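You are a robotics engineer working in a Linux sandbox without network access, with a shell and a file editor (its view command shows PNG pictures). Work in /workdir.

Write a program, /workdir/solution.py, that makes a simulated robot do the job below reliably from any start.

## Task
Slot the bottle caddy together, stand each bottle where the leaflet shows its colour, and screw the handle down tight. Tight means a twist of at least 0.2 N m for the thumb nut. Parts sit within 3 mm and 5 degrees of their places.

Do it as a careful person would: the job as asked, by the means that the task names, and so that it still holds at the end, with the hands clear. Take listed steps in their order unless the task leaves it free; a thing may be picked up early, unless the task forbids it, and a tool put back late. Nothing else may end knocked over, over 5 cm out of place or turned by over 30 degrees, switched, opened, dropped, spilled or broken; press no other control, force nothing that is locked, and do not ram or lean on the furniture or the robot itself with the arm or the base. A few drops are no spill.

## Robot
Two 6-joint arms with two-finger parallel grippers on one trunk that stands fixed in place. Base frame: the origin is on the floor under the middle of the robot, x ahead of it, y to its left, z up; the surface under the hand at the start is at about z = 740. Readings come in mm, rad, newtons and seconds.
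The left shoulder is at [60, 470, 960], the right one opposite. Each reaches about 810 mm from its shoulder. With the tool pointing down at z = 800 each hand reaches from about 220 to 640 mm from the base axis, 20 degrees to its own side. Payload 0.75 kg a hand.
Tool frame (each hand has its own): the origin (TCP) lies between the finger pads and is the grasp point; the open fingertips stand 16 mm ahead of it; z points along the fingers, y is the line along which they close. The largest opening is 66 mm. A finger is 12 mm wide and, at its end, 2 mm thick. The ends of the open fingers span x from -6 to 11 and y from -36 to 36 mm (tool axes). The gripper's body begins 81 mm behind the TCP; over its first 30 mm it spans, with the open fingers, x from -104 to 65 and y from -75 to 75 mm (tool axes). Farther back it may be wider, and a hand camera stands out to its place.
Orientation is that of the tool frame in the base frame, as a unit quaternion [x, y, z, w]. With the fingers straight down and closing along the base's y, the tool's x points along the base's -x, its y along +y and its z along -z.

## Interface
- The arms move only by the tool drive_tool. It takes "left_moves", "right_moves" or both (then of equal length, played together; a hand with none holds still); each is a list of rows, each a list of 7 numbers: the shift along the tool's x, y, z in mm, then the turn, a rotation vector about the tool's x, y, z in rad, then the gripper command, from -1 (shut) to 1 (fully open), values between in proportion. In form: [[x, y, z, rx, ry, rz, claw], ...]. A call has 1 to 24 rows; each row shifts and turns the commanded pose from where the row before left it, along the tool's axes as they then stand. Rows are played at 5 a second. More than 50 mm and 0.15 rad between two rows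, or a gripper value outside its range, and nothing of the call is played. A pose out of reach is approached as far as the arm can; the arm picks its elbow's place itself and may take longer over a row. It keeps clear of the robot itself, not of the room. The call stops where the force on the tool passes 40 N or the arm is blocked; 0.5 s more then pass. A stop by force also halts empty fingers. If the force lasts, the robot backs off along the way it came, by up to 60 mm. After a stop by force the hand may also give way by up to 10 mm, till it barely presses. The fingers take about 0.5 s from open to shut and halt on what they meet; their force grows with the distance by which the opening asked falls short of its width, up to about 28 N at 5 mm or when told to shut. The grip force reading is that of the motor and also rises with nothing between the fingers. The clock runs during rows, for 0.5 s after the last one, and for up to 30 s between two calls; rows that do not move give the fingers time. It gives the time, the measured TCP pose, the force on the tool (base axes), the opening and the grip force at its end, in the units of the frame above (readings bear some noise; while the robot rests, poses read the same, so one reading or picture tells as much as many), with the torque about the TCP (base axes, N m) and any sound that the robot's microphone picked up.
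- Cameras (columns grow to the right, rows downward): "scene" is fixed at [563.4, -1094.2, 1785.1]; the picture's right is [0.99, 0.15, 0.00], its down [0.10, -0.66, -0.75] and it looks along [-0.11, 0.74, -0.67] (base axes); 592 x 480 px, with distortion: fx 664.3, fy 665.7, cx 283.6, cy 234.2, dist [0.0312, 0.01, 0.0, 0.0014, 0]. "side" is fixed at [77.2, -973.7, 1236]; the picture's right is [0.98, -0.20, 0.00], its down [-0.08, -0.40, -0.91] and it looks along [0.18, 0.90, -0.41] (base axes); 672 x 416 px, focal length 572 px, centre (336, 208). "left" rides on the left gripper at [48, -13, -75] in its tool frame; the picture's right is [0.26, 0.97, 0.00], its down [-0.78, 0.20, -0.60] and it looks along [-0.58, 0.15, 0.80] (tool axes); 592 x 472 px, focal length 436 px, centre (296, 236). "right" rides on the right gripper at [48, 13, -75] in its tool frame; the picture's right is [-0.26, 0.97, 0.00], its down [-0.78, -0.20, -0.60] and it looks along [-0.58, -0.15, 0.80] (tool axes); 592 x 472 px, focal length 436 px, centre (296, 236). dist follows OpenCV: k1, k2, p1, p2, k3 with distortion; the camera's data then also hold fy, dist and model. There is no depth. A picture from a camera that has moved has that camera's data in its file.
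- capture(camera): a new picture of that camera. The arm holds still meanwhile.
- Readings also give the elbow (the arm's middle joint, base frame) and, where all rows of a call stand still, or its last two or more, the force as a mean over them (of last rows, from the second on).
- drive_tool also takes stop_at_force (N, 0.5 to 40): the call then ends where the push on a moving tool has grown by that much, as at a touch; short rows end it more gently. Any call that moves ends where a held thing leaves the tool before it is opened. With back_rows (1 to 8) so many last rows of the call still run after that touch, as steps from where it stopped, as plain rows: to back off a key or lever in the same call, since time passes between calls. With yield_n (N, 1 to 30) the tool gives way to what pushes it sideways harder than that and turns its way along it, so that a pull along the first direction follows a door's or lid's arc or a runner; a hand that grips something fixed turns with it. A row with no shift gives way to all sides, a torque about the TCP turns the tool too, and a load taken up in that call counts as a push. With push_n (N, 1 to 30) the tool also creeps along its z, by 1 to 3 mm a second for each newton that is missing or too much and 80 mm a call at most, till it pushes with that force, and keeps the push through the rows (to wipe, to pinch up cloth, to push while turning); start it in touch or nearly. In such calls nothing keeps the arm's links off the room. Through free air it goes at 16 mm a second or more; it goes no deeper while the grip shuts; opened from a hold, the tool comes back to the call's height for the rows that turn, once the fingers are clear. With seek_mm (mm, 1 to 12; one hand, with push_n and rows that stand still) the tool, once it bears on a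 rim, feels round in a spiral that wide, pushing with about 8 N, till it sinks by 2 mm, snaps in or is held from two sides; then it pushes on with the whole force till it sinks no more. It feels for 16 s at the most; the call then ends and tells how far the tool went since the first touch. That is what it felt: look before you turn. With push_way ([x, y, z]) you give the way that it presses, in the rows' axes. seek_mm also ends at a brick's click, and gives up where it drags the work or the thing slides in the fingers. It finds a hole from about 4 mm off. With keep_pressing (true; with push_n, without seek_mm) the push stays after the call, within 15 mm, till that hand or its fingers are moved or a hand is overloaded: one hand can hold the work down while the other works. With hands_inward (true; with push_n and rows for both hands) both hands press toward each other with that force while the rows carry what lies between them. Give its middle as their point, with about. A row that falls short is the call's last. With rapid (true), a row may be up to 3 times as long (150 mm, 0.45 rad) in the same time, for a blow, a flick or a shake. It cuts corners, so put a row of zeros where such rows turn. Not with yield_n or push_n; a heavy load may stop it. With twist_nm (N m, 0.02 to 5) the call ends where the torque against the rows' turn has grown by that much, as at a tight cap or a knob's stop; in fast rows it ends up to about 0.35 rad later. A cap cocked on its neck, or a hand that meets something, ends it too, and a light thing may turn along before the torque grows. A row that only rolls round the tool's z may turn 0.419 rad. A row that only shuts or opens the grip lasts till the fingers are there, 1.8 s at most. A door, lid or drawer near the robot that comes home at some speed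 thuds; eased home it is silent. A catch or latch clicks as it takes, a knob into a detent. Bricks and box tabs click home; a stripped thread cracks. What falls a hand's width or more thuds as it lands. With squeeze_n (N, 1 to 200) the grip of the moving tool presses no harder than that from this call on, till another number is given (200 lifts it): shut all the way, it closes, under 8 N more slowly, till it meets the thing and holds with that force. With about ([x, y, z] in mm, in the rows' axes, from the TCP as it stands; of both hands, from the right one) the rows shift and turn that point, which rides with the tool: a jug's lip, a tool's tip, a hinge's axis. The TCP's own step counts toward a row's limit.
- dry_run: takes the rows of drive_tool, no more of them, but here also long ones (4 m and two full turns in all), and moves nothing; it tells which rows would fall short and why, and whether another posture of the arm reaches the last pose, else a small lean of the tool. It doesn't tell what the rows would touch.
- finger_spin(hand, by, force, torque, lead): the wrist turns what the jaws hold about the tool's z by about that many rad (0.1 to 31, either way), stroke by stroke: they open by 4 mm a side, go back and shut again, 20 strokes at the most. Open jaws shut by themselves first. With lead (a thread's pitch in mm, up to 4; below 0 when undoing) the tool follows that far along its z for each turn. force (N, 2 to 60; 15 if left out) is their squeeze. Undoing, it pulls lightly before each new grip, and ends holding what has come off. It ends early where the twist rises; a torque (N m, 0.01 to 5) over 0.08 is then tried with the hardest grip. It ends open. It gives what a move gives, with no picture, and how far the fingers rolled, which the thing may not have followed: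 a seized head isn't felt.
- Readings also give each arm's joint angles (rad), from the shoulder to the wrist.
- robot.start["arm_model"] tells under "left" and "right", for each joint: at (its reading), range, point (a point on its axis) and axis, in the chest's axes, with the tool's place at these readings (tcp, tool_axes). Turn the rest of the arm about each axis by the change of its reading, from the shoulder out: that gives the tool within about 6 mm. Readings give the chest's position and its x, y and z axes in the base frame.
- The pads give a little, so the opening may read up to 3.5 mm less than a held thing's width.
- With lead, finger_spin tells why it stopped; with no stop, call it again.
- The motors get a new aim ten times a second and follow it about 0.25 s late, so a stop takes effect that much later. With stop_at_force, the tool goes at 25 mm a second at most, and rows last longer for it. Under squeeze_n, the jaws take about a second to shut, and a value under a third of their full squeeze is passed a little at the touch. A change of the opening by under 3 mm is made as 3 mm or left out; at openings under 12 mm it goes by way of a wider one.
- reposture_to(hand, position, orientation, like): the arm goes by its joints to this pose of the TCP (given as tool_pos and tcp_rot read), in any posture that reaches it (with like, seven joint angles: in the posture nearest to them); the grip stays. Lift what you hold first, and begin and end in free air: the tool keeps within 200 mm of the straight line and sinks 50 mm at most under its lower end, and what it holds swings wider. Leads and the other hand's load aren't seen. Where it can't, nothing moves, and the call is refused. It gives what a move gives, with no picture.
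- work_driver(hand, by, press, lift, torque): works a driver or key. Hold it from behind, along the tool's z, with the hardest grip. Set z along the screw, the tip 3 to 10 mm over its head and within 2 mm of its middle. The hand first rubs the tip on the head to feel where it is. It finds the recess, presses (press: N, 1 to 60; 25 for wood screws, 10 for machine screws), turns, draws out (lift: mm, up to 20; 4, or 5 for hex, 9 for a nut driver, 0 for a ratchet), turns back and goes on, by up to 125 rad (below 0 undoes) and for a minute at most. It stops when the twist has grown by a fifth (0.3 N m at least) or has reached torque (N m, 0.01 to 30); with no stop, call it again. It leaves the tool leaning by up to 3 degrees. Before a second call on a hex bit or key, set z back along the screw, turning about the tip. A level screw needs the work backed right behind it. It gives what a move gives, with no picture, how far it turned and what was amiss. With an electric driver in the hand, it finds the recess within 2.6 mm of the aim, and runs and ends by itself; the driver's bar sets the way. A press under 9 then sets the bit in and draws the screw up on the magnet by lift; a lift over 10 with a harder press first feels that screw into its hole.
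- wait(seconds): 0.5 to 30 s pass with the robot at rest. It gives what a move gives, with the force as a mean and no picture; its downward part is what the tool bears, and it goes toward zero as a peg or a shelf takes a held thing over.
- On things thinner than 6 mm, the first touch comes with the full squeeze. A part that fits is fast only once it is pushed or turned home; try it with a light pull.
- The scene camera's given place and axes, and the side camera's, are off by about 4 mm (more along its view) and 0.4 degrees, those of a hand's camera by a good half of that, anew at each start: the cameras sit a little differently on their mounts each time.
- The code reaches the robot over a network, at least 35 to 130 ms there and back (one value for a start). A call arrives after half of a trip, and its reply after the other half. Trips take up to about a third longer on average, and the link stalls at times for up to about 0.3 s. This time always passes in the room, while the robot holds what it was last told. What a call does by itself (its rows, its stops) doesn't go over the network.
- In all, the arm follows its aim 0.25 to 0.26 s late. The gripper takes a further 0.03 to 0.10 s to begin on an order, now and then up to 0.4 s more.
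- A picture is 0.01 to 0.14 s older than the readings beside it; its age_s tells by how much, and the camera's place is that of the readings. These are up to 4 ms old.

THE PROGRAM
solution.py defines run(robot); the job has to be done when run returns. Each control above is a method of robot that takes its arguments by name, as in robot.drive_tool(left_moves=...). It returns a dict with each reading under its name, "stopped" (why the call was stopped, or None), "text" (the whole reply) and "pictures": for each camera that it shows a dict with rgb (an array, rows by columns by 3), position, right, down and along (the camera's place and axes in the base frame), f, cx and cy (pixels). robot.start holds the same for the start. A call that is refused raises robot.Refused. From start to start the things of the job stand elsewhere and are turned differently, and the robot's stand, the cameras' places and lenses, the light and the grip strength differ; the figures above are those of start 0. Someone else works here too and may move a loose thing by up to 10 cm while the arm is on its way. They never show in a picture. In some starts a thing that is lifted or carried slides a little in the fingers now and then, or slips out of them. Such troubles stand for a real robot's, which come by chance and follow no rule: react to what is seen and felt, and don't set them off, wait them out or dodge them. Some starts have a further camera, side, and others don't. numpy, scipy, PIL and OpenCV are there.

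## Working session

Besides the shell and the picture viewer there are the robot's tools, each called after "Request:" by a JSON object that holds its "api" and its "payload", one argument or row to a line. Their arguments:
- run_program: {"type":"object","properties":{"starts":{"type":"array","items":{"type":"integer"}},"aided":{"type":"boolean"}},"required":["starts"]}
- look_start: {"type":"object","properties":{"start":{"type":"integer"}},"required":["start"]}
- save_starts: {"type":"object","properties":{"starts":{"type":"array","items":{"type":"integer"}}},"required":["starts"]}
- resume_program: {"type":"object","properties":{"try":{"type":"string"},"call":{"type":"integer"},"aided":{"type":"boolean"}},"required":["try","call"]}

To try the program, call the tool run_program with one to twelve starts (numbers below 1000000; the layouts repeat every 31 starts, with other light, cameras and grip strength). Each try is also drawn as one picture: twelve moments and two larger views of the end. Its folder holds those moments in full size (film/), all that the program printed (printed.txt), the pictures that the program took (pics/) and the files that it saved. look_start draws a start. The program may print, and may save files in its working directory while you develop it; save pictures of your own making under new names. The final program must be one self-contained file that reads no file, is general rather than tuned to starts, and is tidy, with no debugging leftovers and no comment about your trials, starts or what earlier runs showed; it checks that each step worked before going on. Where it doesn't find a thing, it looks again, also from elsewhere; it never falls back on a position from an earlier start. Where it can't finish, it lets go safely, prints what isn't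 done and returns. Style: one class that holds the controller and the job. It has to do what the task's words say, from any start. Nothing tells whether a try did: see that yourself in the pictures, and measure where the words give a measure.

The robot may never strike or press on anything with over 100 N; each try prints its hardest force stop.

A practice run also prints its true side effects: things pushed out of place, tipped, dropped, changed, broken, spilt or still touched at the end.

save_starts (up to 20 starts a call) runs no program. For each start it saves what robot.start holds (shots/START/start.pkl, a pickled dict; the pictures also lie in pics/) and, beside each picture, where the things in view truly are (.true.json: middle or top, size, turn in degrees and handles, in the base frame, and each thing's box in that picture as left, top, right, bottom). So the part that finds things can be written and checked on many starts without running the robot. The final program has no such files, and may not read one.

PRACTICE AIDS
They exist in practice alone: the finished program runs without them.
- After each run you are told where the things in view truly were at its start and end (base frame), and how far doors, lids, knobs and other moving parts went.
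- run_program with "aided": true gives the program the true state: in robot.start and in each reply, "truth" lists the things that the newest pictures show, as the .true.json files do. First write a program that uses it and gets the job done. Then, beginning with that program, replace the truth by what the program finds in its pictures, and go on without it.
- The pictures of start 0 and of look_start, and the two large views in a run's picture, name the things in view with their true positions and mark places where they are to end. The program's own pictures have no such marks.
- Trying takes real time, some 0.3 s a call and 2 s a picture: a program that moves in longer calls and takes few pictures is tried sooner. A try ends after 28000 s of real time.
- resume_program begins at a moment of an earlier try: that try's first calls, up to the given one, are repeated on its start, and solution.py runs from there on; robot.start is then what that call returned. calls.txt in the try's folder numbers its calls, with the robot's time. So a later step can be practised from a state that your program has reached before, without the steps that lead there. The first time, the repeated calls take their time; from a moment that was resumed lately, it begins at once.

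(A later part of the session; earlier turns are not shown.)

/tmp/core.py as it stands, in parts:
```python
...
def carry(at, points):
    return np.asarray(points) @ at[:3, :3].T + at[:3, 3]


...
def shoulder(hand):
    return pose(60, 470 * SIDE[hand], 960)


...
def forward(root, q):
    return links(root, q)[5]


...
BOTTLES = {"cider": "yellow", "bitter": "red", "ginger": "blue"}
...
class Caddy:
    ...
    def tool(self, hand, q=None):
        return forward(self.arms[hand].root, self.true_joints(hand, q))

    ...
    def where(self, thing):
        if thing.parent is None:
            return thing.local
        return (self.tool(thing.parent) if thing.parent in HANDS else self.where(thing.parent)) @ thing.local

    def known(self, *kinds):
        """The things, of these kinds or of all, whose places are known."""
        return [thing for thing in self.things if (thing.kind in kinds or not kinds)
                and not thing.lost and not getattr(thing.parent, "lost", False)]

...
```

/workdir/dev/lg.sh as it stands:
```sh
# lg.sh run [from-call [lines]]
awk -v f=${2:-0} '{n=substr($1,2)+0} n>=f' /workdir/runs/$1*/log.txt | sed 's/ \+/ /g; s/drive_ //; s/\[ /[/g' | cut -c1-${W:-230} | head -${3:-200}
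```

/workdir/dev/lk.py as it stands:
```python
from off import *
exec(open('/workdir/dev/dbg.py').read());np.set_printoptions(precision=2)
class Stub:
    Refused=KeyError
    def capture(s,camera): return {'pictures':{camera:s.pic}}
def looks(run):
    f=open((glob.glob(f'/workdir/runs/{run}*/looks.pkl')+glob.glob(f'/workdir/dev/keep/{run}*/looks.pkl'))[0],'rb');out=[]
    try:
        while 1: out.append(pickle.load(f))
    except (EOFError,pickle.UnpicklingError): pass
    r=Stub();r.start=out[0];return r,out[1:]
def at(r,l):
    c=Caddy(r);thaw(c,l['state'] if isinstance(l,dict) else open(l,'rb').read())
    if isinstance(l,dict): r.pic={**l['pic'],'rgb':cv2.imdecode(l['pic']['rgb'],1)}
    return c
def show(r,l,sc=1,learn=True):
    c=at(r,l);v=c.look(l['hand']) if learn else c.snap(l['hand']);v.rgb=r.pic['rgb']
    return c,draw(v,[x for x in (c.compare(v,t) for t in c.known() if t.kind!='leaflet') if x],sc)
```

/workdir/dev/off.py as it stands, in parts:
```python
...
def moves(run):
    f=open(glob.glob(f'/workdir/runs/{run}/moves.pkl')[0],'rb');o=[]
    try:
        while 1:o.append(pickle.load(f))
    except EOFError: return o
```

```bash
cd /workdir/dev && W=210 bash lg.sh 033_start129 660 14; echo; W=210 bash lg.sh 033_start129 779 14; echo;  W=210 bash lg.sh 033_start147 540 14; echo; W=210 bash lg.sh 033_start142 768 34
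```

```text
[660] l 19 t1090 [262.2 442.9 1101.8] F [1.9 -0.4 2. ] Mz 0.01 g 0.1 w 59.9 
[661] r 2 t1091 [341.6 -277.7 1005.1] F [0.7 -0.6 0.2] Mz 0.05 g 0.1 w 48.1 
[662] r 15 t1094 [395.8 -345.1 928.6] F [-3.4 -0.2 0.1] Mz -0.03 g 0.2 w 48.1 
[663] r 9 t1097 [466.1 -361.4 816.9] F [-3. -0.3 1.4] Mz 0.02 g 0.0 w 48.1 
[664] look#268 r nut68/90 | moved []
[665] r 9 t1099 [465.7 -361.3 760.6] F [0.7 0.5 1.9] Mz -0.01 g 0.1 w 48.1 
[666] r 2 t1101 [465.7 -361.2 760.6] F [0.4 0.7 2.1] Mz 0.02 g 30.1 w 24.1 
[667] r 7 t1103 [467.2 -361.3 796.9] F [0. 0. -2.8] Mz -0.03 g 30.1 w 24.1 
[668] look#269 r nut73/93 | moved ['nut[-0.1 -0.2 -0.3 -0.8 0.2 -0. ]']
[668] pick -> True
[668] DELIVER right nut[429.2 -250.7 925.7]
[669] r 10 t1105 [475.2 -359.1 876.2] F [0.2 0. -1.7] Mz -0.01 g 21.0 w 0.0 STOP stopped in row 5 (right hand): the held thing left the tool; the commanded pose is now the measured one 
[670] repost r 0 t1105 [475.5 -359.2 876.2] F [1. 0.3 -0.1] Mz 0.03 g 21.0 w 0.0 
[670] deliver RAISED the nut slipped out of the right hand

[779] r 15 t1304 [426.2 -348.8 985.2] F [2.6 1.1 0.4] Mz 0.03 g 0.0 w 48.5 
[780] r 8 t1306 [425.5 -349.8 814.5] F [1. 0.1 1.5] Mz -0.03 g 0.2 w 48.5 
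[781] look#301 r nut65/89 | moved []
[782] r 9 t1309 [425.1 -349.6 758.7] F [-0.8 0.2 1.1] Mz 0.02 g 0.0 w 48.5 
[783] r 2 t1310 [425.2 -349.5 758.4] F [0.4 0.3 3.1] Mz 0.04 g 30.3 w 24.1 
[784] r 7 t1312 [425. -348.9 793.9] F [0.6 0.7 -2.2] Mz 0.01 g 30.0 w 24.1 
[785] look#302 r nut74/78 | moved ['nut[0. -0. -1.9 0.9 -0.3 -0. ]']
[785] pick -> True
[785] DELIVER right nut[347.5 -45.5 925.6]
[786] r 10 t1314 [434.4 -346.1 884.4] F [-0.1 0.1 -1.4] Mz 0.01 g 21.3 w 0.0 STOP stopped in row 5 (right hand): the held thing left the tool; the commanded pose is now the measured one 
[787] repost r 0 t1315 [434.3 -345.8 884.5] F [1.5 -0.2 0.5] Mz 0.0 g 22.2 w 0.0 
[787] deliver RAISED the nut slipped out of the right hand
[787] fill RAISED the nut slipped out of the right hand
[787] RECOVER

[540] r 9 t906 [477.7 -137.8 957.4] F [2.8 1.7 -1. ] Mz 0.01 g 0.0 w 48.0 
[541] r 15 t910 [546.7 -535.5 935.4] F [2.7 0.2 -0.6] Mz -0.03 g 0.1 w 48.0 
[542] look#209 r gin70/88 | moved []
[543] r 9 t912 [566.8 -556.1 888.6] F [-2.9 -0.4 1.1] Mz -0.06 g 0.0 w 48.0 
[544] r 2 t914 [568.4 -556.6 888.8] F [-3.3 -0.9 0.7] Mz 0.05 g 33.0 w 27.3 
[545] r 7 t916 [566.8 -556.2 923.4] F [0.3 -0.3 -6. ] Mz 0.03 g 33.5 w 27.3 
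[546] look#210 r gin72/73 | moved ['gin[0.4 0. 0.2 -0.1 -0.2 -0. ]']
[546] pick -> True
[546] DELIVER right ginger[410.1 20.3 751.3]
[547] r 24 t918 [590.7 -442.8 983.5] F [0.1 -0.7 -2.5] Mz 0.01 g 24.4 w 0.0 STOP stopped in row 9 (right hand): the held thing left the tool; the commanded pose is now the measured one 
[548] repost r 0 t919 [589.8 -443.4 983.4] F [-0.1 0.2 -1.7] Mz 0.05 g 24.0 w 0.0 
[548] deliver RAISED the ginger slipped out of the right hand
[548] fill RAISED the ginger slipped out of the right hand
[548] RECOVER

[768] r 9 t1280 [384.9 -417.3 763.4] F [0.8 0.3 0.6] Mz 0.0 g 0.1 w 48.1 
[769] r 2 t1282 [384.6 -417.4 763. ] F [1. -0.3 5.2] Mz 0.04 g 33.0 w 24.4 
[770] r 7 t1284 [392.5 -417.5 799.1] F [0.2 0.2 -3.5] Mz -0.02 g 32.9 w 24.4 
[771] look#302 r nut76/93 | moved ['nut[0.1 0.1 -0.1 0.1 0.3 -0. ]']
[771] pick -> True
[771] DELIVER right nut[326.7 -159.9 925.8]
[772] r 12 t1287 [385.5 -236.6 956.9] F [-0.1 0.8 -2. ] Mz 0.01 g 33.3 w 24.4 
[773] r 7 t1289 [331.9 -160.2 975. ] F [-1.4 -3. -2. ] Mz 0.03 g 33.0 w 24.4 
[774] l 2 t1290 [246.4 446.8 1101. ] F [1.1 0.6 1.3] Mz -0.01 g 0.0 w 66.0 
[775] l 21 t1295 [60.5 -42.7 1058.7] F [1.5 3.1 -1.4] Mz 0.05 g 0.0 w 66.0 
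[776] look#303 l fra73/88 han86/92 sid73/60 sid85/82 mid71/60 cro58/72 cro59/66 cid74/31 bit66/83 gin74/67 cid67/85 !bit62/27 gin59/90 nut66/90 nut62/85 | moved ['nut[0. -0. 0.1 0. -0.2 0. ]']
[777] look#304 r nut77/92 fra83/60 han83/90 sid89/56 mid80/85 cid59/31 bit69/62 | moved ['nut[-0. 0.1 0.1 0. 0.2 0.1]']
[778] r 6 t1298 [331.1 -160.8 953.4] F [0.5 0.5 1.4] Mz -0.01 g 32.8 w 24.4 
[779] look#305 l fra71/87 han85/92 sid62/60 sid87/82 mid73/60 cro60/72 cro61/65 cid75/32 bit66/84 gin76/71 cid65/83 !bit63/29 gin58/91 nut67/86 nut64/84 | moved ['nut[0. 0. 0. 0. 0.3 -0. ]']
[780] look#306 r nut78/90 fra80/60 han86/90 mid83/82 bit74/60 | moved ['nut[0.2 -0. 0.1 -0. -0.1 0. ]']
[780] misfit nut h193 [1.6 -1.2] tilt 0.3
[781] r 7 t1301 [330.5 -159.8 953.5] F [0.2 0.3 0.8] Mz 0.0 g 32.4 w 24.4 
[782] look#307 l fra73/87 han83/92 sid58/60 sid84/82 mid69/60 cro57/71 cro57/61 cid77/33 bit65/84 gin77/65 cid67/85 bit68/34 gin57/90 nut70/92 nut64/83 | moved ['nut[-0.8 0.1 -4. 0.3 5.6 -0. ]']
[783] look#308 r nut76/88 fra74/60 han87/90 mid80/87 bit77/60 | moved ['nut[-0.5 -0. 0.2 -0.1 0.4 0. ]']
[783] misfit nut h193 [1. -4.5] tilt 3.4
[784] r 7 t1304 [331.7 -160.3 964.3] F [0.3 0.3 0.8] Mz 0.0 g 23.5 w 0.0 STOP stopped in row 5 (right hand): the held thing left the tool; the commanded pose is now the measured one heard: thud
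[785] repost r 0 t1305 [330.7 -162.1 962.2] F [1.6 3.6 1.2] Mz 0.01 g 23.2 w 0.0 
[785] deliver RAISED the nut slipped out of the right hand
[785] fill RAISED the nut slipped out of the right hand
[785] RECOVER
[786] r 2 t1306 [330.5 -162.3 962.1] F [0.9 1.4 -1.2] Mz 0.0 g 0.0 w 47.6 heard: thud, thud
[787] r 7 t1308 [329.5 -166.3 995.1] F [-0.5 0.3 -1.5] Mz 0.03 g 0.0 w 47.6 
[787] SURVEY 
[788] l 21 t1313 [247. 448.7 1105.7] F [1.8 -1.1 1.2] Mz -0.01 g 0.0 w 66.0 
[789] r 12 t1316 [229.8 -468.1 1106.8] F [2. 0.8 1.3] Mz -0.03 g 0.1 w 47.6 
[790] r 2 t1317 [228.4 -468.5 1106.8] F [1.8 0.5 0.5] Mz 0.01 g 0.0 w 65.5 
[792] r 7 t1320 [206.3 -315.2 1119.9] F [-1.2 -1.3 -1.1] Mz 0.01 g 0.0 w 65.5 
[794] r 7 t1322 [281.1 -173.6 1099.7] F [-1.2 -2.9 -1.1] Mz 0.04 g 0.0 w 65.5 
[796] r 7 t1324 [168.4 -119.7 1056. ] F [0.9 0.8 0.5] Mz -0.02 g 0.0 w 65.5 
```

```bash
cd /workdir/dev && cat > /tmp/t.py <<'E'
from lk import *
r,L=looks('033_start142')
for i in range(301,310):
    c=at(r,L[i])
    print(i,L[i]['call'],c.tool('right')[:3,3],[(t['name'],t['centre']) for t in L[i]['truth'] if 'nut' in t['name']])
print([t for t in L[307]['truth'] if 'nut' in t['name'] or 'frame' in t['name']])
E
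./py /tmp/t.py; grep -n "THREAD_TOP" ../src/[ab]*.py; for d in ../runs/03[13]_*; do echo == $d; grep "look#" $d/log.txt | sed 's/^\(\[[0-9]*\]\).*moved/\1/; s/ \+/ /g; s/\[ /[/g' | python -c "
import sys,re
for l in sys.stdin:
    for k,v in re.findall(r'([a-z]{3})\[([^\]]*)\]',l):
        v=[float(x) for x in v.split()]
        if v[2]<-2.5: print(l.split()[0],k,v,end='; ')
print()"; done
```

```text
301 767 [ 389.73 -417.2   817.72] [('thumb nut', [377.0, -421.0, 747.0]), ('thumb nut', [359.0, 59.0, 927.0])]
302 771 [ 396.03 -418.56  797.99] [('thumb nut', [391.0, -416.0, 783.0]), ('thumb nut', [359.0, 59.0, 927.0])]
303 776 [ 331.44 -161.05  974.93] [('thumb nut', [325.0, -161.0, 960.0]), ('thumb nut', [359.0, 59.0, 927.0])]
304 777 [ 331.44 -161.07  974.97] [('thumb nut', [325.0, -161.0, 960.0]), ('thumb nut', [359.0, 59.0, 927.0])]
305 779 [ 330.8  -161.63  953.6 ] [('thumb nut', [324.0, -162.0, 938.0]), ('thumb nut', [359.0, 59.0, 927.0])]
306 780 [ 330.83 -161.61  953.61] [('thumb nut', [324.0, -162.0, 938.0]), ('thumb nut', [359.0, 59.0, 927.0])]
307 782 [ 330.29 -160.55  954.07] [('thumb nut', [323.0, -160.0, 935.0]), ('thumb nut', [359.0, 58.0, 927.0])]
308 783 [ 330.33 -160.57  954.01] [('thumb nut', [323.0, -160.0, 935.0]), ('thumb nut', [359.0, 58.0, 927.0])]
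309 791 [ 231.72 -462.84 1106.62] [('thumb nut', [706.0, -219.0, 7.0]), ('thumb nut', [359.0, 58.0, 927.0])]
[{'name': 'caddy frame', 'centre': [341.0, -51.0, 834.0], 'size': [234.0, 164.0, 188.0], 'yaw': 81.0, 'tilt': 0, 'foot_top_z': [740.0, 928.0]}, {'name': 'thumb nut', 'centre': [323.0, -160.0, 935.0], 'size': [26.0, 26.0, 14.0], 'yaw': 96.0, 'tilt': 4, 'foot_top_z': [927.0, 943.0]}, {'name': 'thumb nut', 'centre': [359.0, 58.0, 927.0], 'size': [26.0, 26.0, 14.0], 'yaw': 139.0, 'tilt': 0, 'foot_top_z': [920.0, 934.0]}]
../src/b_shapes.py:85:FEET, FLOOR, CLEAT_TOP, WALL_TOP, THREAD_TOP, STUD_TOP, STUD_X = 3.3, 11.3, 75.8, 165.0, 185.6, 188.0, 111.0
== ../runs/031_start101
[86] mid [-0.5, -0.5, -6.3, 0.0, 2.3, 0.1]; [154] sid [-0.4, 0.7, -4.7, -0.0, -1.0, -0.1]; [186] cro [-4.6, -1.0, -22.8, -1.5, 6.2, -0.6]; [327] cid [-0.9, 0.2, -3.1, 0.4, 0.2, -0.1]; 
== ../runs/031_start103
[643] gin [1.1, 1.1, -2.8, 0.1, -0.2, 0.0]; 
== ../runs/031_start115

== ../runs/031_start93
[57] cid [0.4, 0.0, -6.6, 0.0, -0.2, 0.0]; [220] sid [0.4, 0.2, -2.9, -0.2, -0.1, -0.1]; [254] sid [0.5, -0.5, -6.4, -0.4, -0.7, 0.1]; [485] bit [0.9, -0.3, -8.4, 0.1, -0.3, -0.1]; [628] han [-0.9, 0.5, -4.6, 1.0, 8.2, 0.0]; 
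== ../runs/031_start94
[108] cro [-3.7, -0.7, -8.3, -0.3, 3.5, 0.7]; [118] cro [1.8, -1.0, -4.5, -4.6, -0.5, -0.2]; [217] cro [1.0, 0.1, -2.6, 0.3, -2.7, 0.2]; [550] cro [4.3, -0.0, -2.7, 0.1, -0.8, 0.0]; 
== ../runs/031_start96
[205] nut [0.4, -0.1, -2.6, -0.0, 1.1, -0.0]; [496] bit [-1.1, 1.3, -4.3, 0.4, 0.5, 0.0]; 
== ../runs/033_start128
[148] sid [-6.7, 4.8, -10.5, 6.7, 0.5, 0.1]; 
== ../runs/033_start129
[200] mid [-0.1, 0.6, -3.3, 5.4, -0.4, -0.4]; [827] nut [0.1, 0.3, -3.4, -3.0, -0.0, -0.0]; [864] nut [-0.3, 0.1, -3.3, -0.0, -0.0, 0.1]; [894] nut [-0.3, -0.1, -2.9, -0.0, -0.0, 0.1]; [901] nut [0.1, -0.3, -3.0, -0.0, -0.0, -0.1]; 
== ../runs/033_start133
[207] sid [2.3, 0.6, -3.6, 0.0, -4.4, -0.1]; 
== ../runs/033_start134
[831] gin [-0.7, -0.3, -4.4, 0.0, 0.2, 0.0]; [865] gin [1.5, 1.6, -3.2, -0.1, -0.1, 0.0]; [1158] nut [11.1, -0.3, -6.0, -1.1, 9.0, 0.1]; 
== ../runs/033_start136
[213] mid [-2.2, -1.4, -6.4, 5.9, 0.6, -0.4]; 
== ../runs/033_start142
[76] nut [0.2, -0.0, -2.8, 0.0, -3.6, -0.0]; [403] cid [-2.0, 0.0, -6.0, -0.0, 0.2, -0.0]; [492] bit [-0.8, -0.8, -5.4, -0.2, 0.8, -0.1]; [587] gin [0.7, 1.0, -4.3, 0.7, -1.3, -0.1]; [782] nut [-0.8, 0.1, -4.0, 0.3, 5.6, -0.0]; 
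== ../runs/033_start147
[345] cro [-2.6, -0.3, -3.6, 0.1, 7.8, 0.2]; [443] cid [-2.9, -2.8, -3.3, -1.2, 1.2, 0.4]; 
== ../runs/033_start150
[540] gin [-3.9, -2.8, -2.8, 0.5, -0.4, -0.1]; 
```

```bash
cd /workdir/dev && W=170 bash lg.sh 033_start129 818 200 | grep -v "\] [lr] .* w [0-9.]* $" | cut -c1-200 | head -50; cat crop.py; cat > /tmp/t.py <<'E'
from lk import *
r,L=looks('033_start129')
last=None
for i in range(266,len(L)):
    x=[(t['centre'],t['tilt']) for t in L[i]['truth'] if 'nut' in t['name']]
    if x!=last: print(i,L[i]['call'],x)
    last=x
E
./py /tmp/t.py
```

```text
[819] FIND nut[427.6 -344.2 863.9] 
[819] find -> True
[819] FILL nut[347.8 -45.5 925.6]
[819] PARK nut[401.6 -316.5 740. ] 
[819] PICK nut138 right lean30 cost2 at[401.6 -316.5]
[823] look#317 r fra92/60 nut62/87 | moved []
[827] look#318 r nut79/73 fra95/60 | moved ['nut[0.1 0.3 -3.4 -3. -0. -0. ]']
[827] pick -> True
[827] DELIVER right nut[440. -400. 740.]
[830] look#319 r nut80/77 | moved ['nut[0. -0.1 -0.1 -1.2 0. -0. ]']
[830] misfit nut h12 [1.5 -0.8] tilt 1.1
[832] look#320 r nut76/79 | moved ['nut[0. -0.1 -0.1 -1.1 -0. -0. ]']
[832] misfit nut h0 [1.1 -3.3] tilt 0.6
[835] look#321 r nut67/82 | moved []
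[835] deliver -> True
[835] park -> True
[835] FILL nut[347.8 -45.5 925.6]
[835] PICK nut138 right lean0 cost3 at[439.2 -399.9]
[838] look#322 r nut63/89 | moved []
[842] look#323 r nut74/90 | moved ['nut[0.1 0.2 -2.2 0.1 1.1 0. ]']
[842] pick -> True
[842] DELIVER right nut[347.8 -45.5 925.6]
[846] look#324 l fra86/71 han89/87 sid85/87 cro86/66 cro85/56 cid73/65 bit92/60 gin54/89 cid71/64 gin63/90 nut68/91 nut79/38 | moved ['nut[0.1 -0. -1. -0.1 0.5 0. ]']
[847] look#325 r nut77/87 fra85/82 han82/89 sta77/60 sid67/60 mid77/60 cro82/78 cid69/54 bit61/54 cid72/41 gin63/41 | moved ['nut[0. 0.1 0.1 0. 0.5 -0. ]']
[849] look#326 l fra86/70 han87/86 sid85/87 cro87/73 cro84/63 cid71/64 bit93/60 gin52/91 cid71/63 gin62/89 nut66/81 nut80/49 | moved ['nut[-0.1 0.1 -0.3 -0.1 0.1 0. ]']
[850] look#327 r nut75/86 fra71/82 han89/82 sta71/60 mid75/60 cro81/82 cid68/52 bit68/59 cid70/50 gin74/82 | moved ['nut[0.2 -0.1 0.3 -0.1 0.4 0. ]']
[850] misfit nut h193 [0.7 0.5] tilt 0.6
[852] look#328 l fra87/73 han87/83 sid84/87 cro86/68 cro85/61 cid73/60 bit93/60 gin52/89 cid72/63 gin61/88 nut69/83 nut79/47 | moved ['nut[0.3 -0.1 -0.4 -0.1 0.6 -0. ]']
[853] look#329 r nut74/84 fra84/82 han86/83 sta73/60 mid68/54 cro71/81 cid67/71 bit73/58 cid71/50 gin81/82 | moved ['nut[-0.1 0.2 0.1 0. 0.5 0. ]']
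[853] misfit nut h186 [0.4 -3.6] tilt 0.7
[853] SCREW right nut[348.3 -45.1 925.6]
[858] look#330 r fra87/77 han77/67 mid80/39 cro95/67 cid80/59 bit62/42 gin56/59 !nut72/28 | moved ['gin[-2.1 0.5 -0. -0. 0. 1.2]', 'nut[-0.1 -2.6 0. -0. 0. 1.2]']
[864] look#331 r fra90/82 han77/67 mid82/33 cro93/73 !bit67/10 gin60/63 nut71/39 | moved ['nut[-0.3 0.1 -3.3 -0. -0. 0.1]']
[870] look#332 r fra89/84 han81/61 mid78/43 cro93/81 !bit68/13 gin61/56 nut67/46 | moved []
[876] look#333 r fra86/78 han75/68 mid81/35 cro92/69 !bit68/12 gin55/54 nut67/44 | moved []
[882] look#334 r fra91/85 han70/58 mid80/40 cro96/77 cid87/61 !bit69/10 gin67/59 nut69/41 | moved ['fra[-1. -2. -0. -0. -0. 1.7]', 'sid[0.2 -2. 0. -0. 0. 1.7]', 'sid[-2.1
[888] look#335 r fra95/82 han72/60 mid79/32 cro96/81 !bit64/15 gin65/61 nut70/41 | moved []
[894] look#336 r fra90/82 han72/59 mid82/34 cro92/73 !bit65/11 gin63/61 nut69/40 | moved ['nut[-0.3 -0.1 -2.9 -0. -0. 0.1]']
[897] r 16 {'twist_nm': 0.1} t1514 [344.6 -43.3 936. ] F [-1.4 -1.7 -1. ] Mz -0.33 g 30.5 w 24.8 STOP stopped in row 12 (right hand): the torque grew by the amount asked;
[898] repost r 0 t1515 [344.6 -43.3 936.1] F [-1.4 -2.9 -0.1] Mz -0.02 g 30.2 w 24.4 
[901] look#337 r fra89/82 han75/59 !mid80/29 cro92/69 !bit69/9 gin61/59 nut67/40 | moved ['nut[0.1 -0.3 -3. -0. -0. -0.1]']
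[903] TWIST right
[913] twist -> 0.46
[916] look#338 r fra87/57 han68/67 sid80/68 mid84/54 bit67/50 nut70/78 | moved []
[916] screw -> True
[916] deliver -> True
[916] misfit nut h186 [0.2 -9.2] tilt 0.1
# crop.py run:idx,idx kind [half] : zoomed raw crops round a thing, with and without the model's edges
from lk import *
kind=sys.argv[2];half=int(sys.argv[3]) if len(sys.argv)>3 else 60;ims=[]
run,idx=sys.argv[1].split(':');r,L=looks(run)
for i in eval(f'[{idx}]'):
    c=at(r,L[i]);v=c.look(L[i]['hand']);rgb=r.pic['rgb']
    held=[a.held for a in c.arms.values() if a.held and a.held.kind==kind]
    cam=inv(c.camera(v))
    t=held[0] if held else min(c.known(kind),key=lambda t:norm(project(v,carry(cam@c.where(t),t.shape.middle))-v.centre))
    p=project(v,carry(cam@c.where(t),t.shape.middle));sc=200/half
    M=np.array([[sc,0,200-p[0]*sc],[0,sc,200-p[1]*sc]])
    raw=cv2.warpAffine(rgb,M,(400,400),flags=cv2.INTER_CUBIC);ov=raw.copy()
    for o in c.known():
        x=o.kind!='leaflet' and c.compare(v,o)
        if x:
            for q,w in zip(x.pixels,x.weight): cv2.circle(ov,tuple(int(a) for a in M@[*q,1]),1,(0,255,0) if w>.4 else (255,0,0),-1)
    cv2.putText(raw,f"{i}{L[i]['hand'][0]}",(5,20),0,.7,(255,255,0),2);ims+=[raw[...,::-1],ov[...,::-1]]
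sheet(ims,4)
266 658 [([466.0, -363.0, 747.0], 0), ([567.0, -403.0, 747.0], 0)]
269 668 [([468.0, -363.0, 783.0], 0), ([567.0, -403.0, 747.0], 0)]
270 675 []
302 785 [([425.0, -352.0, 783.0], 180), ([434.0, -256.0, 927.0], 0)]
303 792 [([409.0, -318.0, 747.0], 180), ([434.0, -256.0, 927.0], 0)]
318 827 [([412.0, -318.0, 781.0], 180), ([434.0, -256.0, 927.0], 0)]
319 830 [([448.0, -404.0, 762.0], 179), ([434.0, -256.0, 927.0], 0)]
320 832 [([446.0, -402.0, 747.0], 178), ([434.0, -256.0, 927.0], 0)]
321 835 [([446.0, -402.0, 747.0], 180), ([434.0, -256.0, 927.0], 0)]
323 842 [([446.0, -402.0, 781.0], 180), ([434.0, -256.0, 927.0], 0)]
324 846 [([356.0, -47.0, 965.0], 179), ([434.0, -256.0, 927.0], 0)]
326 849 [([357.0, -47.0, 944.0], 179), ([434.0, -256.0, 927.0], 0)]
328 852 [([356.0, -48.0, 933.0], 180), ([434.0, -256.0, 927.0], 0)]
330 858 [([353.0, -48.0, 933.0], 180), ([434.0, -255.0, 927.0], 0)]
331 864 [([353.0, -48.0, 932.0], 180), ([434.0, -255.0, 927.0], 0)]
332 870 [([354.0, -47.0, 931.0], 180), ([432.0, -255.0, 927.0], 0)]
333 876 [([354.0, -47.0, 930.0], 180), ([432.0, -255.0, 927.0], 0)]
334 882 [([349.0, -48.0, 929.0], 180), ([432.0, -254.0, 927.0], 0)]
335 888 [([349.0, -48.0, 928.0], 180), ([432.0, -254.0, 927.0], 0)]
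336 894 [([349.0, -48.0, 927.0], 180), ([432.0, -254.0, 927.0], 0)]
```

```bash
cd /workdir/dev && cat > tr.py <<'E'
# tr.py run [thresh]: true moves of things that are not held, between looks
from lk import *
r,L=looks(sys.argv[1]); th=float(sys.argv[2]) if len(sys.argv)>2 else 4
last=None
for i,l in enumerate(L):
    T=l['truth'] or []
    cur=[(t['name'],np.array(t['centre']),t.get('tilt'),t.get('yaw')) for t in T if 'centre' in t]
    if last is None: last=cur; continue
    c=None
    for n,p,ti,ya in cur:
        same=[o for o in last if o[0]==n]
        d=min((norm(o[1]-p) for o in same),default=999)
        if d>th:
            c=c or at(r,l)
            held=[a.held for a in c.arms.values() if a.held]
            if not any(norm(carry(c.where(h),h.shape.middle)-p)<25 for h in held): print(f"#{i}[{l['call']}]",n,p.astype(int),'tilt',ti,'d',round(d))
            last.append((n,p,ti,ya))
E
./py tr.py 033_start128; W=200 bash lg.sh 033_start128 32 50 | cut -c1-150
```

```text
#12[30] leaflet [705 418 873] tilt 0 d 999
#16[45] cider stubby bottle [ 503 -431  767] tilt 91 d 111
#27[76] cider stubby bottle [ 507 -433  767] tilt 91 d 4
#28[79] ginger stubby bottle [ 572 -353  812] tilt 0 d 4
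#28[79] ginger stubby bottle [ 448 -422  812] tilt 0 d 14
#30[90] caddy frame [398 122 834] tilt 0 d 43
[32] FIND frame 
[32] find -> True
[32] FIND stand 
[32] find -> True
[32] FIND ginger 
[32] find -> True
[32] FIND ginger 
[32] find -> True
[32] FIND bitter 
[32] find -> True
[32] FIND bitter 
[32] find -> True
[32] FIND cider 
[32] find -> True
[32] FIND cider 
[32] find -> True
[32] FIND handle 
[32] find -> True
[32] FIND nut 
[32] find -> True
[32] FIND nut 
[32] find -> True
[32] MAKE_WORKPLACE
[32] PARK ginger[489.8 -97.6 740. ] 
[32] PICK ginger114 right lean15 cost1 at[489.8 -97.6]
[33] l 8 t78 [247.2 447.3 1100.3] F [1.9 -0.5 0.6] Mz 0.02 g 0.0 w 66.0 
[34] r 2 t78 [250. -450.3 1099.5] F [2.2 -0.1 1.2] Mz -0.05 g 0.1 w 48.0 
[35] r 15 t82 [485.8 -99.5 935.8] F [-3.7 -4.1 -0.5] Mz 0.0 g 0.0 w 48.0 
[36] look#14 r fra95/88 cid73/60 gin70/72 cid72/60 | moved []
[37] r 9 t85 [493.6 -92.4 881.6] F [0.2 -0.9 1.1] Mz 0.01 g 0.1 w 48.0 
[38] r 2 t86 [493.9 -92.6 881.6] F [-0.2 0.2 1.2] Mz 0.0 g 28.0 w 27.2 
[39] r 7 t88 [492.9 -93.7 915.9] F [0.8 1.1 -5.6] Mz -0.01 g 28.0 w 27.2 
[40] look#15 r gin66/89 fra69/89 cid81/60 cid80/60 | moved ['gin[0.1 0.2 -0.5 0.1 -0.2 0. ]']
[40] pick -> True
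[40] DELIVER right ginger[560. -360. 740.]
[41] r 15 t92 [498.4 -198.9 1087.4] F [0.5 -0.2 -5.5] Mz -0.04 g 28.2 w 27.2 
[42] r 10 t95 [558.4 -268. 1013.1] F [1.1 0.7 -2.7] Mz 0.02 g 28.2 w 27.2 
[43] r 11 t97 [565.7 -354.9 918.6] F [4.5 0.9 -4.3] Mz -0.01 g 27.4 w 27.2 
[44] r 7 t99 [565.1 -355.1 893.3] F [1.6 0.5 -2.2] Mz 0.01 g 28.5 w 27.2 
[45] look#16 r gin73/85 | moved ['gin[-0.5 -0.5 0.7 0.2 -0.2 -0. ]']
[45] misfit ginger h12 [0.7 -0.1] tilt 0.2
[46] r 6 t102 [567. -355.1 881.6] F [-0.2 0.6 2.5] Mz -0.05 g 28.0 w 27.2 
[47] look#17 r gin70/87 | moved ['gin[0.3 0.3 0. 0.2 -0.2 -0. ]']
[47] misfit ginger h0 [2.3 0.2] tilt 0.6
[48] r 2 t104 [568. -354.9 881.7] F [1.7 0.4 1. ] Mz 0.0 g 0.0 w 48.2 
[49] r 7 t106 [568.8 -355. 917.9] F [0.2 0.3 -2. ] Mz -0.01 g 0.0 w 48.2 
[50] look#18 r gin65/68 | moved []
[50] deliver -> True
[50] park -> True
[50] PARK bitter[360.3 -210.4 739.8] 
```

```bash
cd /workdir/dev && cat > /tmp/t.py <<'E'
from lk import *
r,L=looks('033_start128')
for i in (13,14,15,16,26,27,28):
    c=at(r,L[i])
    print(i,L[i]['call'],[(t['name'][:3],t['centre']) for t in L[i]['truth'] if 'bottle' in t['name']])
    if i in (14,16): print('   est',[(t.kind[:3],c.where(t)[:2,3].round().tolist()) for t in c.known(*BOTTLES)])
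for m in moves('033_start128'):
    if 41<=m['call']<=43: print(m['call'],[forward(shoulder('right'),q)[:3,3].round().astype(int).tolist() for q in m['cmd'][::2]])
E
./py /tmp/t.py; W=200 bash lg.sh 033_start128 70 14 | cut -c1-150
```

```text
13 32 [('bit', [367.0, -205.0, 812.0]), ('bit', [478.0, -244.0, 812.0]), ('cid', [549.0, -341.0, 812.0]), ('cid', [642.0, -108.0, 812.0]), ('gin', [495.0, -94.0, 812.0]), ('gin', [320.0, -96.0, 812.0])]
14 36 [('bit', [367.0, -205.0, 812.0]), ('bit', [478.0, -244.0, 812.0]), ('cid', [549.0, -341.0, 812.0]), ('cid', [642.0, -108.0, 812.0]), ('gin', [495.0, -94.0, 812.0]), ('gin', [320.0, -96.0, 812.0])]
   est [('cid', [638.0, -111.0]), ('bit', [473.0, -247.0]), ('gin', [490.0, -98.0]), ('cid', [636.0, -110.0]), ('bit', [362.0, -210.0]), ('gin', [311.0, -104.0])]
15 40 [('bit', [367.0, -205.0, 812.0]), ('bit', [478.0, -244.0, 812.0]), ('cid', [549.0, -341.0, 812.0]), ('cid', [642.0, -108.0, 812.0]), ('gin', [493.0, -95.0, 847.0]), ('gin', [320.0, -96.0, 812.0])]
16 45 [('bit', [367.0, -205.0, 812.0]), ('bit', [478.0, -244.0, 812.0]), ('cid', [503.0, -431.0, 767.0]), ('cid', [642.0, -108.0, 812.0]), ('gin', [567.0, -354.0, 825.0]), ('gin', [320.0, -96.0, 812.0])]
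   est [('cid', [637.0, -111.0]), ('bit', [473.0, -248.0]), ('gin', [560.0, -359.0]), ('cid', [637.0, -111.0]), ('bit', [361.0, -210.0]), ('gin', [311.0, -104.0])]
26 74 [('bit', [367.0, -334.0, 812.0]), ('bit', [478.0, -244.0, 812.0]), ('cid', [506.0, -432.0, 767.0]), ('cid', [642.0, -108.0, 812.0]), ('gin', [571.0, -353.0, 812.0]), ('gin', [458.0, -429.0, 825.0])]
27 76 [('bit', [367.0, -334.0, 812.0]), ('bit', [478.0, -244.0, 812.0]), ('cid', [507.0, -433.0, 767.0]), ('cid', [642.0, -108.0, 812.0]), ('gin', [571.0, -353.0, 812.0]), ('gin', [459.0, -430.0, 816.0])]
28 79 [('bit', [367.0, -334.0, 812.0]), ('bit', [478.0, -244.0, 812.0]), ('cid', [508.0, -433.0, 767.0]), ('cid', [642.0, -108.0, 812.0]), ('gin', [572.0, -353.0, 812.0]), ('gin', [448.0, -422.0, 812.0])]
41 [[499, -94, 959], [503, -108, 984], [505, -125, 1012], [506, -143, 1039], [505, -161, 1065], [501, -180, 1091], [497, -198, 1114], [496, -202, 1119]]
42 [[504, -201, 1092], [520, -217, 1072], [536, -236, 1053], [551, -256, 1035], [559, -268, 1023]]
43 [[558, -273, 1041], [564, -290, 1019], [569, -311, 995], [570, -332, 970], [569, -351, 948], [569, -356, 944]]
[70] look#25 r gin69/75 fra90/60 cid62/60 cid75/60 bit48/60 nut66/91 | moved ['gin[-0.6 -0.3 0.5 0. 0.1 -0.1]']
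[70] pick -> True
[70] DELIVER right ginger[460. -440. 740.]
[71] r 21 t140 [415.6 -324.8 1088.5] F [-0.5 0.2 -6.5] Mz -0.01 g 28.3 w 27.5 
[72] r 15 t144 [465.7 -431.5 915.9] F [1.3 -1.4 -2.9] Mz -0.03 g 28.2 w 27.5 
[73] r 7 t146 [465.2 -431.8 892.5] F [-1.2 0.6 -2.3] Mz 0.01 g 27.4 w 27.5 
[74] look#26 r gin74/82 gin49/60 | moved ['gin[0.6 -0.7 0.8 -0.1 0.1 -0.1]']
[74] misfit ginger h12 [0.8 0.4] tilt 0.2
[75] r 6 t148 [468.1 -433.7 882.3] F [-0.5 -1.5 9.9] Mz 0.01 g 27.8 w 27.5 
[76] look#27 r gin74/84 | moved ['gin[0.2 0. 0.4 -0. 0. 0. ]']
[76] misfit ginger h0 [4.2 2.5] tilt 0.6
[77] r 2 t150 [468.1 -433.8 882.4] F [-0.4 -0.1 -0.3] Mz -0.02 g 0.2 w 48.5 
[78] r 8 t152 [469.1 -433.5 916.8] F [-0.1 -0.1 -2.5] Mz -0.02 g 0.1 w 48.5 
[79] look#28 r gin61/49 | moved ['gin[-24.1 -1.6 -0.7 -0.2 -0.4 -0. ]']
```

```bash
cd /workdir/dev && sed -n 1,94p ../src/b_shapes.py; cat ../src/c_vision.py | sed -n 1,235p
```

```text
# ---------------------------------------------------------------- shapes

def prism(outline, axis, low, high):
    outline = np.array(outline, float)
    return np.vstack([np.insert(outline, axis, low, 1), np.insert(outline, axis, high, 1)])


def box(x0, x1, y0, y1, z0, z1):
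    return prism([(x0, y0), (x1, y0), (x1, y1), (x0, y1)], 2, z0, z1)


def ring(x, y, radius, z, count):
    angle = np.arange(count) * 2 * np.pi / count
    return np.c_[x + radius * np.cos(angle), y + radius * np.sin(angle), np.full(count, z)]


def facets(corners):
    planes = ConvexHull(corners).equations
    return planes[np.unique(planes.round(4) + 0.0, axis=0, return_index=True)[1]]


def depths(planes, points):
    """Signed distance, never too large, from each point to the nearest of some convex pieces."""
    return (planes[:, :, :3] @ points.T + planes[:, :, 3:]).max(1).min(0)


def solid(pieces=(), turned=(), rims=(), step=3.0, grain=11.0):
    """A shape of convex pieces, turned parts (x, y, profile of radius and height) and sharp rims.

    It holds planes for hiding and clearance, samples of its edges and outlines, and skin points.
    """
    rng = np.random.default_rng(0)
    frusta, outline = [], []
    for x, y, profile in turned:
        for (r0, z0), (r1, z1) in zip(profile, profile[1:]):
            if z1 > z0:
                frusta.append(np.vstack([ring(x, y, r0, z0, 12), ring(x, y, r1, z1, 12)]))
                count = round(np.hypot(r1 - r0, z1 - z0) / step)
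                outline += [(x, y, r0 + (r1 - r0) * part, z0 + (z1 - z0) * part, (r0 - r1) / (z1 - z0))
                            for part in (np.arange(count) + 0.5) / max(count, 1)]
    hulls = [*pieces, *frusta]
    planes = [facets(corners) for corners in hulls]
    points, ways = [np.zeros((0, 3))], [np.zeros((0, 3))]
    for corners, faces in zip(pieces, planes):
        on = np.abs(corners @ faces[:, :3].T + faces[:, 3]) < 1e-4
        for i, j in zip(*np.nonzero(np.triu(on.astype(int) @ on.T >= 2, 1))):
            count = int(norm(corners[j] - corners[i]) / step)
            points.append(corners[i] + np.outer(np.arange(count) + 0.5, corners[j] - corners[i]) / max(count, 1))
            ways.append(np.tile(unit(corners[j] - corners[i]), (count, 1)))
    most = max(map(len, planes))
    planes = np.array([np.resize(faces, (most, 4)) for faces in planes])
    points, ways = np.vstack(points), np.vstack(ways)
    side = unit(np.cross(ways, [0.3, 0.5, 0.81]))
    buried = [depths(planes, points + 0.3 * (side * np.cos(a) + np.cross(ways, side) * np.sin(a))) < 1e-6
              for a in np.arange(0, 360, 10) * DEG]
    sharp = np.mean(buried, 0) < 0.45
    points, ways = points[sharp], ways[sharp]
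    for x, y, radius, z in rims:
        circle = ring(x, y, radius, z, max(12, int(2 * np.pi * radius / step)))
        points, ways = np.vstack([points, circle]), np.vstack([ways, unit(np.cross(UP, circle - [x, y, z]))])
    skin = []
    for corners in hulls:
        triangles = corners[ConvexHull(corners).simplices]
        areas = norm(np.cross(triangles[:, 1] - triangles[:, 0], triangles[:, 2] - triangles[:, 0]), axis=1) / 2
        chosen = np.searchsorted(np.cumsum(areas), np.arange(grain ** 2 / 2, areas.sum(), grain ** 2))
        skin.append(np.einsum("nk,nki->ni", rng.dirichlet([1, 1, 1], len(chosen)), triangles[chosen]))
    corners = np.vstack(hulls)
    middle = (corners.min(0) + corners.max(0)) / 2
    skin = rng.permutation(np.vstack(skin))
    return SimpleNamespace(planes=planes, points=points, ways=ways, outline=np.reshape(outline, (-1, 5)), skin=skin,
                           hulls=hulls, corners=corners, low=corners.min(0), high=corners.max(0), middle=middle,
                           radius=norm(corners - middle, axis=1).max(), paints=[], halo=[], round=not pieces,
                           feelers=np.vstack([skin, corners, points[::max(1, int(grain / step))]]))


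def painted(shape, *paints, halo=()):
    """Adds colour probes, each a paint with the heights between which it lies, and points that lack the first."""
    shape.halo = halo
    for name, low, high in paints:
        points = shape.middle + 0.9 * (shape.skin - shape.middle) if shape.radius < 40 else shape.skin
        shape.paints.append((name, points[(points[:, 2] >= low) & (points[:, 2] <= high)][:60]))
    return shape


FEET, FLOOR, CLEAT_TOP, WALL_TOP, THREAD_TOP, STUD_TOP, STUD_X = 3.3, 11.3, 75.8, 165.0, 185.6, 188.0, 111.0
CELL, BOARD_HEIGHT, HANDLE_HEIGHT, NUT_HEIGHT = 68.0, 62.0, 14.5, 14.0
HANDLE_TOP = WALL_TOP + HANDLE_HEIGHT
STAND_PITCH, STAND_FLOOR = 38.0, 8.0
BOARDS = ("middle", "side", "cross")
BOTTLES = {"cider": "yellow", "bitter": "red", "ginger": "blue"}
ROUND = (*BOTTLES, "nut")
# The caps in the leaflet's view from above, row by row, in the frame of the sheet's lower edge.
DOTS = np.array([(0.5 * up, y, 1 + 0.866 * up) for up in (61, 32) for y in (-99, -128, -157)])

# ---------------------------------------------------------------- matching shapes to pictures

# Each paint's hue, the spread of that, and its least and most saturation, with the table taken as grey.
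PAINTS = {"wood": (-0.98, 0.07, 0.27, 0.62), "brown": (-0.91, 0.12, 0.35, 1.0), "green": (-2.5, 0.35, 0.22, 0.55),
          "brass": (-1.23, 0.08, 0.5, 1.1), "red": (-0.08, 0.12, 0.5, 1.5), "yellow": (-1.43, 0.06, 0.55, 1.5),
          "blue": (2.05, 0.18, 0.35, 1.1), "cider": (-2.18, 0.16, 0.5, 1.5), "bitter": (-0.58, 0.2, 0.28, 1.1),
          "ginger": (-1.25, 0.07, 0.6, 1.1)}
HUES, SATURATIONS, BINS = np.linspace(-np.pi, np.pi, 600), np.linspace(-2.4, 1.2, 100), 8


def project(view, points):
    return points[..., :2] / np.maximum(points[..., 2:], 1) * view.focal + view.centre


def lookup(image, pixels, layer=0):
    """Values at the nearest pixels; the border stands in for all that lies beyond it."""
    rows, columns = image.shape[-2:]
    column, row = (np.clip(pixels[..., k] + 0.5, 0, size - 1).astype(np.int32) for k, size in enumerate((columns, rows)))
    return image.take((row + layer * rows) * columns + column)


def finger_mask(view, mount, width):
    """The pixels that the hand's own fingers cover, and the picture's border."""
    rows, columns = view.size
    grid = np.stack(np.meshgrid(np.arange(2, columns, 4), np.arange(2, rows, 4)), -1)
    rays = np.c_[(grid.reshape(-1, 2) - view.centre) / view.focal, np.ones(grid.size // 2)] * 200
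    covered = False
    for side in (-1, 1):
        eye = pose(y=-side * width / 2) @ mount
        covered = covered | hides(finger_shape(side), carry(eye, rays), eye[:3, 3], 0.9)
    mask = cv2.resize(covered.reshape(grid.shape[:2]).astype(np.uint8), (columns, rows), interpolation=cv2.INTER_NEAREST)
    mask[:4] = mask[-4:] = mask[:, :4] = mask[:, -4:] = 1
    return mask > 0


def develop(view, rgb):
    """Adds to a view its tones, colours, and the quarter pixels to the nearest edge of each direction."""
    view.tone = cv2.GaussianBlur(np.sqrt(rgb.astype(np.float32) + 4) * 16, (0, 0), 0.7)
    smooth = cv2.GaussianBlur(view.tone, (0, 0), 0.8)
    dx, dy = cv2.Sobel(smooth, -1, 1, 0) / 8, cv2.Sobel(smooth, -1, 0, 1) / 8
    xx, yy, xy = (dx * dx).sum(2), (dy * dy).sum(2), (dx * dy).sum(2)
    angle, strength = np.arctan2(2 * xy, xx - yy) / 2, np.sqrt((xx + yy + np.hypot(xx - yy, 2 * xy)) / 2)
    view.faint = max(1.2, 2.5 * float(np.median(strength)))
    slopes = [(50 * strength * part(angle)).astype(np.int16) for part in (np.cos, np.sin)]
    edges = cv2.Canny(*slopes, 50 * view.faint, 100 * view.faint, L2gradient=True) > 0
    blanks = [~edges | (np.abs(wrap(angle - k * np.pi / BINS, np.pi)) > 0.33) for k in range(BINS)]
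    view.distance = np.array([cv2.convertScaleAbs(cv2.distanceTransform(blank.astype(np.uint8), cv2.DIST_L2, 3), alpha=4)
                              for blank in blanks])
    logs = np.log(cv2.GaussianBlur(rgb.astype(np.float32), (0, 0), 1.0) + 4)
    view.chroma, view.lit = (logs[..., ::2] - logs[..., 1:2]).astype(np.float16), np.abs(logs[..., 1] - 4.7) < 0.7


def table_cast(views):
    """The chroma that the grey table has in one camera's pictures."""
    chroma = np.vstack([view.chroma[~view.mask & view.lit][::20] for view in views])
    cast, chroma = np.zeros(2), chroma.astype(float)
    for radius in (0.3, 0.15, 0.08, 0.05, 0.04):
        cast = np.median(chroma[norm(chroma - cast, axis=1) < radius], 0)
    return cast


def tint(view, cast):
    """Gives each pixel its place in the tables of likeness."""
    red, blue = np.moveaxis(view.chroma - cast, 2, 0)
    hue, saturation = np.searchsorted(HUES[1:], np.arctan2(blue, red)), np.log(np.hypot(red, blue) + 1e-3)
    view.colour = (hue * len(SATURATIONS) + np.searchsorted(SATURATIONS[1:], saturation)).astype(np.uint16)


@cache
def likeness(paint):
    """How much each colour looks like a paint, from 0 to 1."""
    hue, spread, pale, deep = PAINTS[paint]
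    off = (SATURATIONS - SATURATIONS.clip(np.log(pale), np.log(deep))) / 0.2
    return np.exp(-0.5 * (off ** 2 + ((wrap(HUES[:, None] - hue) / spread) ** 2 - 1.5).clip(0))).ravel()


def in_sight(view, points, at, blockers):
    """Which points of a thing at a pose (camera frame, as are the blockers') the view can show."""
    points = carry(at, points)
    seen = (points[:, 2] > 20) & ~lookup(view.mask, project(view, points))
    for shape, other, margin in blockers:
        if seen.any():
            back = inv(other)
            seen[seen] = ~hides(shape, carry(back, points[seen]), back[:3, 3], margin)
    return seen


def edge_samples(view, shape, at, blockers):
    """The visible points of a shape's edges, each with the normal of its plane through the eye."""
    eye = inv(at)[:3, 3]
    points, normals = [shape.points], [unit(np.cross(shape.ways, shape.points - eye))]
    x, y, radius, z, slope = shape.outline.T
    cosine = (radius + slope * (z - eye[2])) / np.hypot(eye[0] - x, eye[1] - y)
    for side in (-1, 1):
        angle = np.arctan2(eye[1] - y, eye[0] - x) + side * np.arccos(np.clip(cosine, -1, 1))
        grazed = np.abs(cosine) < 0.97
        points.append(np.c_[x + radius * np.cos(angle), y + radius * np.sin(angle), z][grazed])
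        normals.append(unit(np.c_[np.cos(angle), np.sin(angle), slope])[grazed])
    points, normals = np.vstack(points), np.vstack(normals)
    seen = in_sight(view, points, at, [*blockers, (shape, at, -0.08)])
    return points[seen], normals[seen]


def in_picture(view, points, normals, at):
    """Pixels and picture normals of edge samples, and how a step of the thing moves them along those."""
    placed, across = carry(at, points), (normals @ at[:3, :3].T)[:, :2]
    gain = view.focal / (np.maximum(placed[:, 2], 1) * (norm(across, axis=1) + 1e-6))
    return project(view, placed), unit(across), np.c_[normals, np.cross(points, normals)] * gain[:, None]


def nearest_edges(view, pixels, across, span):
    """The offset along each normal to the best edge within span, and the trust it deserves."""
    offsets = np.arange(-span - 1, span + 1.1, 0.5)
    profile = 0
    for shift in (-2, 0, 2):
        at = pixels[:, None] + across[:, None] * offsets[:, None] + shift * (across[:, None, ::-1] * [1, -1])
        profile = profile + cv2.remap(view.tone, at.astype(np.float32), None, cv2.INTER_LINEAR,
                                      borderMode=cv2.BORDER_REPLICATE) / 3
    slope, offsets = norm(profile[:, 2:] - profile[:, :-2], axis=2), offsets[1:-1]
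    peak = (slope[:, 1:-1] > slope[:, :-2]) & (slope[:, 1:-1] >= slope[:, 2:])
    merit = peak * np.minimum(slope[:, 1:-1], 8 * view.faint) * np.exp(-0.5 * (offsets[1:-1] / (0.6 * span)) ** 2)
    row, best = np.arange(len(pixels)), merit.argmax(1) + 1
    before, top, after = (slope[row, best + k] for k in (-1, 0, 1))
    offset = offsets[best] + 0.5 * np.clip(0.5 * (before - after) / (before - 2 * top + after - 1e-6), -1, 1)
    return offset, np.clip((top / view.faint - 1) / 1.5, 0, 1) * (merit.max(1) > 0)


def moved_pixels(view, points, at, steps):
    """The pixels of some points after each of many steps from a pose."""
    moves = np.concatenate([at[:3, :3] @ Rotation.from_rotvec(steps[:, 3:]).as_matrix(), carry(at, steps[:, :3])[..., None]], 2)
    x, y, z = moves.swapaxes(0, 1).astype(np.float32) @ np.c_[points, np.ones(len(points))].T.astype(np.float32)
    scale = np.float32(view.focal) / np.maximum(z, 1)
    return np.moveaxis([x * scale + np.float32(view.centre[0]), y * scale + np.float32(view.centre[1])], 0, -1)


def paint_scores(view, paints, at, steps):
    """How well the colours fit after each step: the mean over the paints that are in sight."""
    scores = []
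    for name, points in paints:
        pixels = moved_pixels(view, points, at, steps)
        free = ~lookup(view.mask, pixels)
        doubt = 1 + 0.1 * len(points)
        scores.append(((likeness(name)[lookup(view.colour, pixels)] * free).sum(1) + 0.3 * doubt) / (free.sum(1) + doubt))
    return np.mean(scores, 0) if scores else np.full(len(steps), 0.6)


def rough_steps(view, points, normals, paints, at, spread, rng):
    """A few steps from the expected pose, as far as its spread allows, that bring it onto edges."""
    some = rng.permutation(len(points))[:140]
    _, across, gain = in_picture(view, points[some], normals[some], at)
    bins = np.round(np.arctan2(across[:, 1], across[:, 0]) * BINS / np.pi).astype(np.int32) % BINS
    root = np.linalg.cholesky(spread)
    power, axes = np.linalg.eigh((gain @ root).T @ (gain @ root) / len(some))
    power, root = np.maximum(power, 0), root @ axes
    if power.sum() < 0.5:
        return [np.zeros(6)]
    scale = np.clip(np.sqrt(power.max()) / 3, 1.5, 8)
    cloud = rng.normal(size=(int(min(12000, 60 * np.sqrt(1 + 4 * power / scale ** 2).prod())), 6)) * 1.3
    while True:
        steps = cloud @ root.T
        closeness = (1 / (1 + (np.arange(256) / 4 / scale) ** 2)).astype(np.float32)
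        score = (closeness[lookup(view.distance, moved_pixels(view, points[some], at, steps), bins)].mean(1)
                 + 0.5 * paint_scores(view, paints, at, steps) - 0.004 * (cloud ** 2).sum(1))
        best = []
        for candidate in cloud[np.argsort(-score)[:300]]:
            if len(best) < 12 and all(power @ (candidate - kept) ** 2 > scale ** 2 for kept in best):
                best.append(candidate)
        if scale < 1.1:
            return [root @ candidate for candidate in best[:3]]
        scatter = rng.normal(size=(90, len(best), 6)) * 0.5 / np.sqrt(1 + power / scale ** 2)
        cloud, scale = np.vstack([best, (best + scatter).reshape(-1, 6)]), scale * 0.7


def model_noise(points):
    """The covariance of a match's error that comes from the shape being a little off at these points."""
    gain, extent = adjoint(pose(*points.mean(0))), norm(points.std(0))
    return gain @ np.diag(np.repeat([0.15, max(0.0012, 0.2 / extent)], 3) ** 2) @ gain.T


def refine(view, sampler, at, spread, step):
    """Draws a pose onto the edges near it. Gives the step, what the picture says of it, and the fit."""
    prior = inv(spread)
    for span in (3, 2.5, 2, 2):
        if span != 2.5:
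            points, normals = sampler(at @ step_pose(step))
        if len(points) < 12:
            return None
        pixels, across, _ = in_picture(view, points, normals, at @ step_pose(step))
        offset, trust = nearest_edges(view, pixels, across, span)
        found = pixels + across * offset[:, None]
        blur = np.hypot(1, 0.25 * view.focal / carry(at @ step_pose(step), points)[:, 2])
        for _ in range(3):
            pixels, _, gain = in_picture(view, points, normals, at @ step_pose(step))
            miss, gain = ((found - pixels) * across).sum(1) / blur, gain / blur[:, None]
            weight = trust / (1 + (miss / (0.3 * span)) ** 2)
            information, pull = gain.T @ (gain * weight[:, None]), gain.T @ (weight * miss)
            evidence = pull + information @ step
            step = np.linalg.solve(information + prior, evidence)
    return SimpleNamespace(step=step, information=information, evidence=evidence, fit=weight.mean(), count=len(points),
                           surprise=step @ prior @ step, noise=model_noise(points), pixels=pixels, weight=weight)


def match(view, shape, at, spread, blockers, rng, sampler=None):
    """The best match of a shape near a pose in the camera's frame, or None if it is out of sight."""
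    sampler = sampler or (lambda placed: edge_samples(view, shape, placed, blockers))
    spread = spread + np.diag([1e-4] * 3 + [1e-8] * 3)
    points, normals = sampler(at)
    if len(points) < 16:
        return None
    paints = [(name, probes[in_sight(view, probes, at, blockers)]) for name, probes in shape.paints]
    paints = [(name, probes) for name, probes in paints if len(probes) > 2]
    results = [refine(view, sampler, at, spread, step)
               for step in rough_steps(view, points, normals, paints, at, spread, rng)]
    results = [result for result in results if result]
    for result in results:
        result.colour = paint_scores(view, paints, at, result.step[None])[0]
        result.merit = result.fit + 0.5 * result.colour - 0.004 * result.surprise
    return max(results, key=lambda result: result.merit, default=None)


def on_level(view, camera, pixels, heights):
    """Where the rays through some pixels meet given heights."""
    rays = np.c_[(pixels - view.centre) / view.focal, np.ones(len(pixels))] @ camera[:3, :3].T
    return camera[:3, 3] + rays * ((heights - camera[2, 3]) / np.minimum(rays[:, 2], -0.01))[:, None]


def unclaimed(view, camera, scenery):
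    """A view with all that is already known masked out."""
    mask = np.zeros(view.size, np.uint8)
    for shape, at, _ in scenery:
        for hull in shape.hulls:
            corners = carry(inv(camera) @ at, hull)
            if corners[:, 2].min() > 10:
                cv2.fillConvexPoly(mask, cv2.convexHull(project(view, corners).astype(np.int32)), 1)
    return SimpleNamespace(**{**vars(view), "mask": view.mask | (cv2.dilate(mask, np.ones((7, 7))) > 0)})
```

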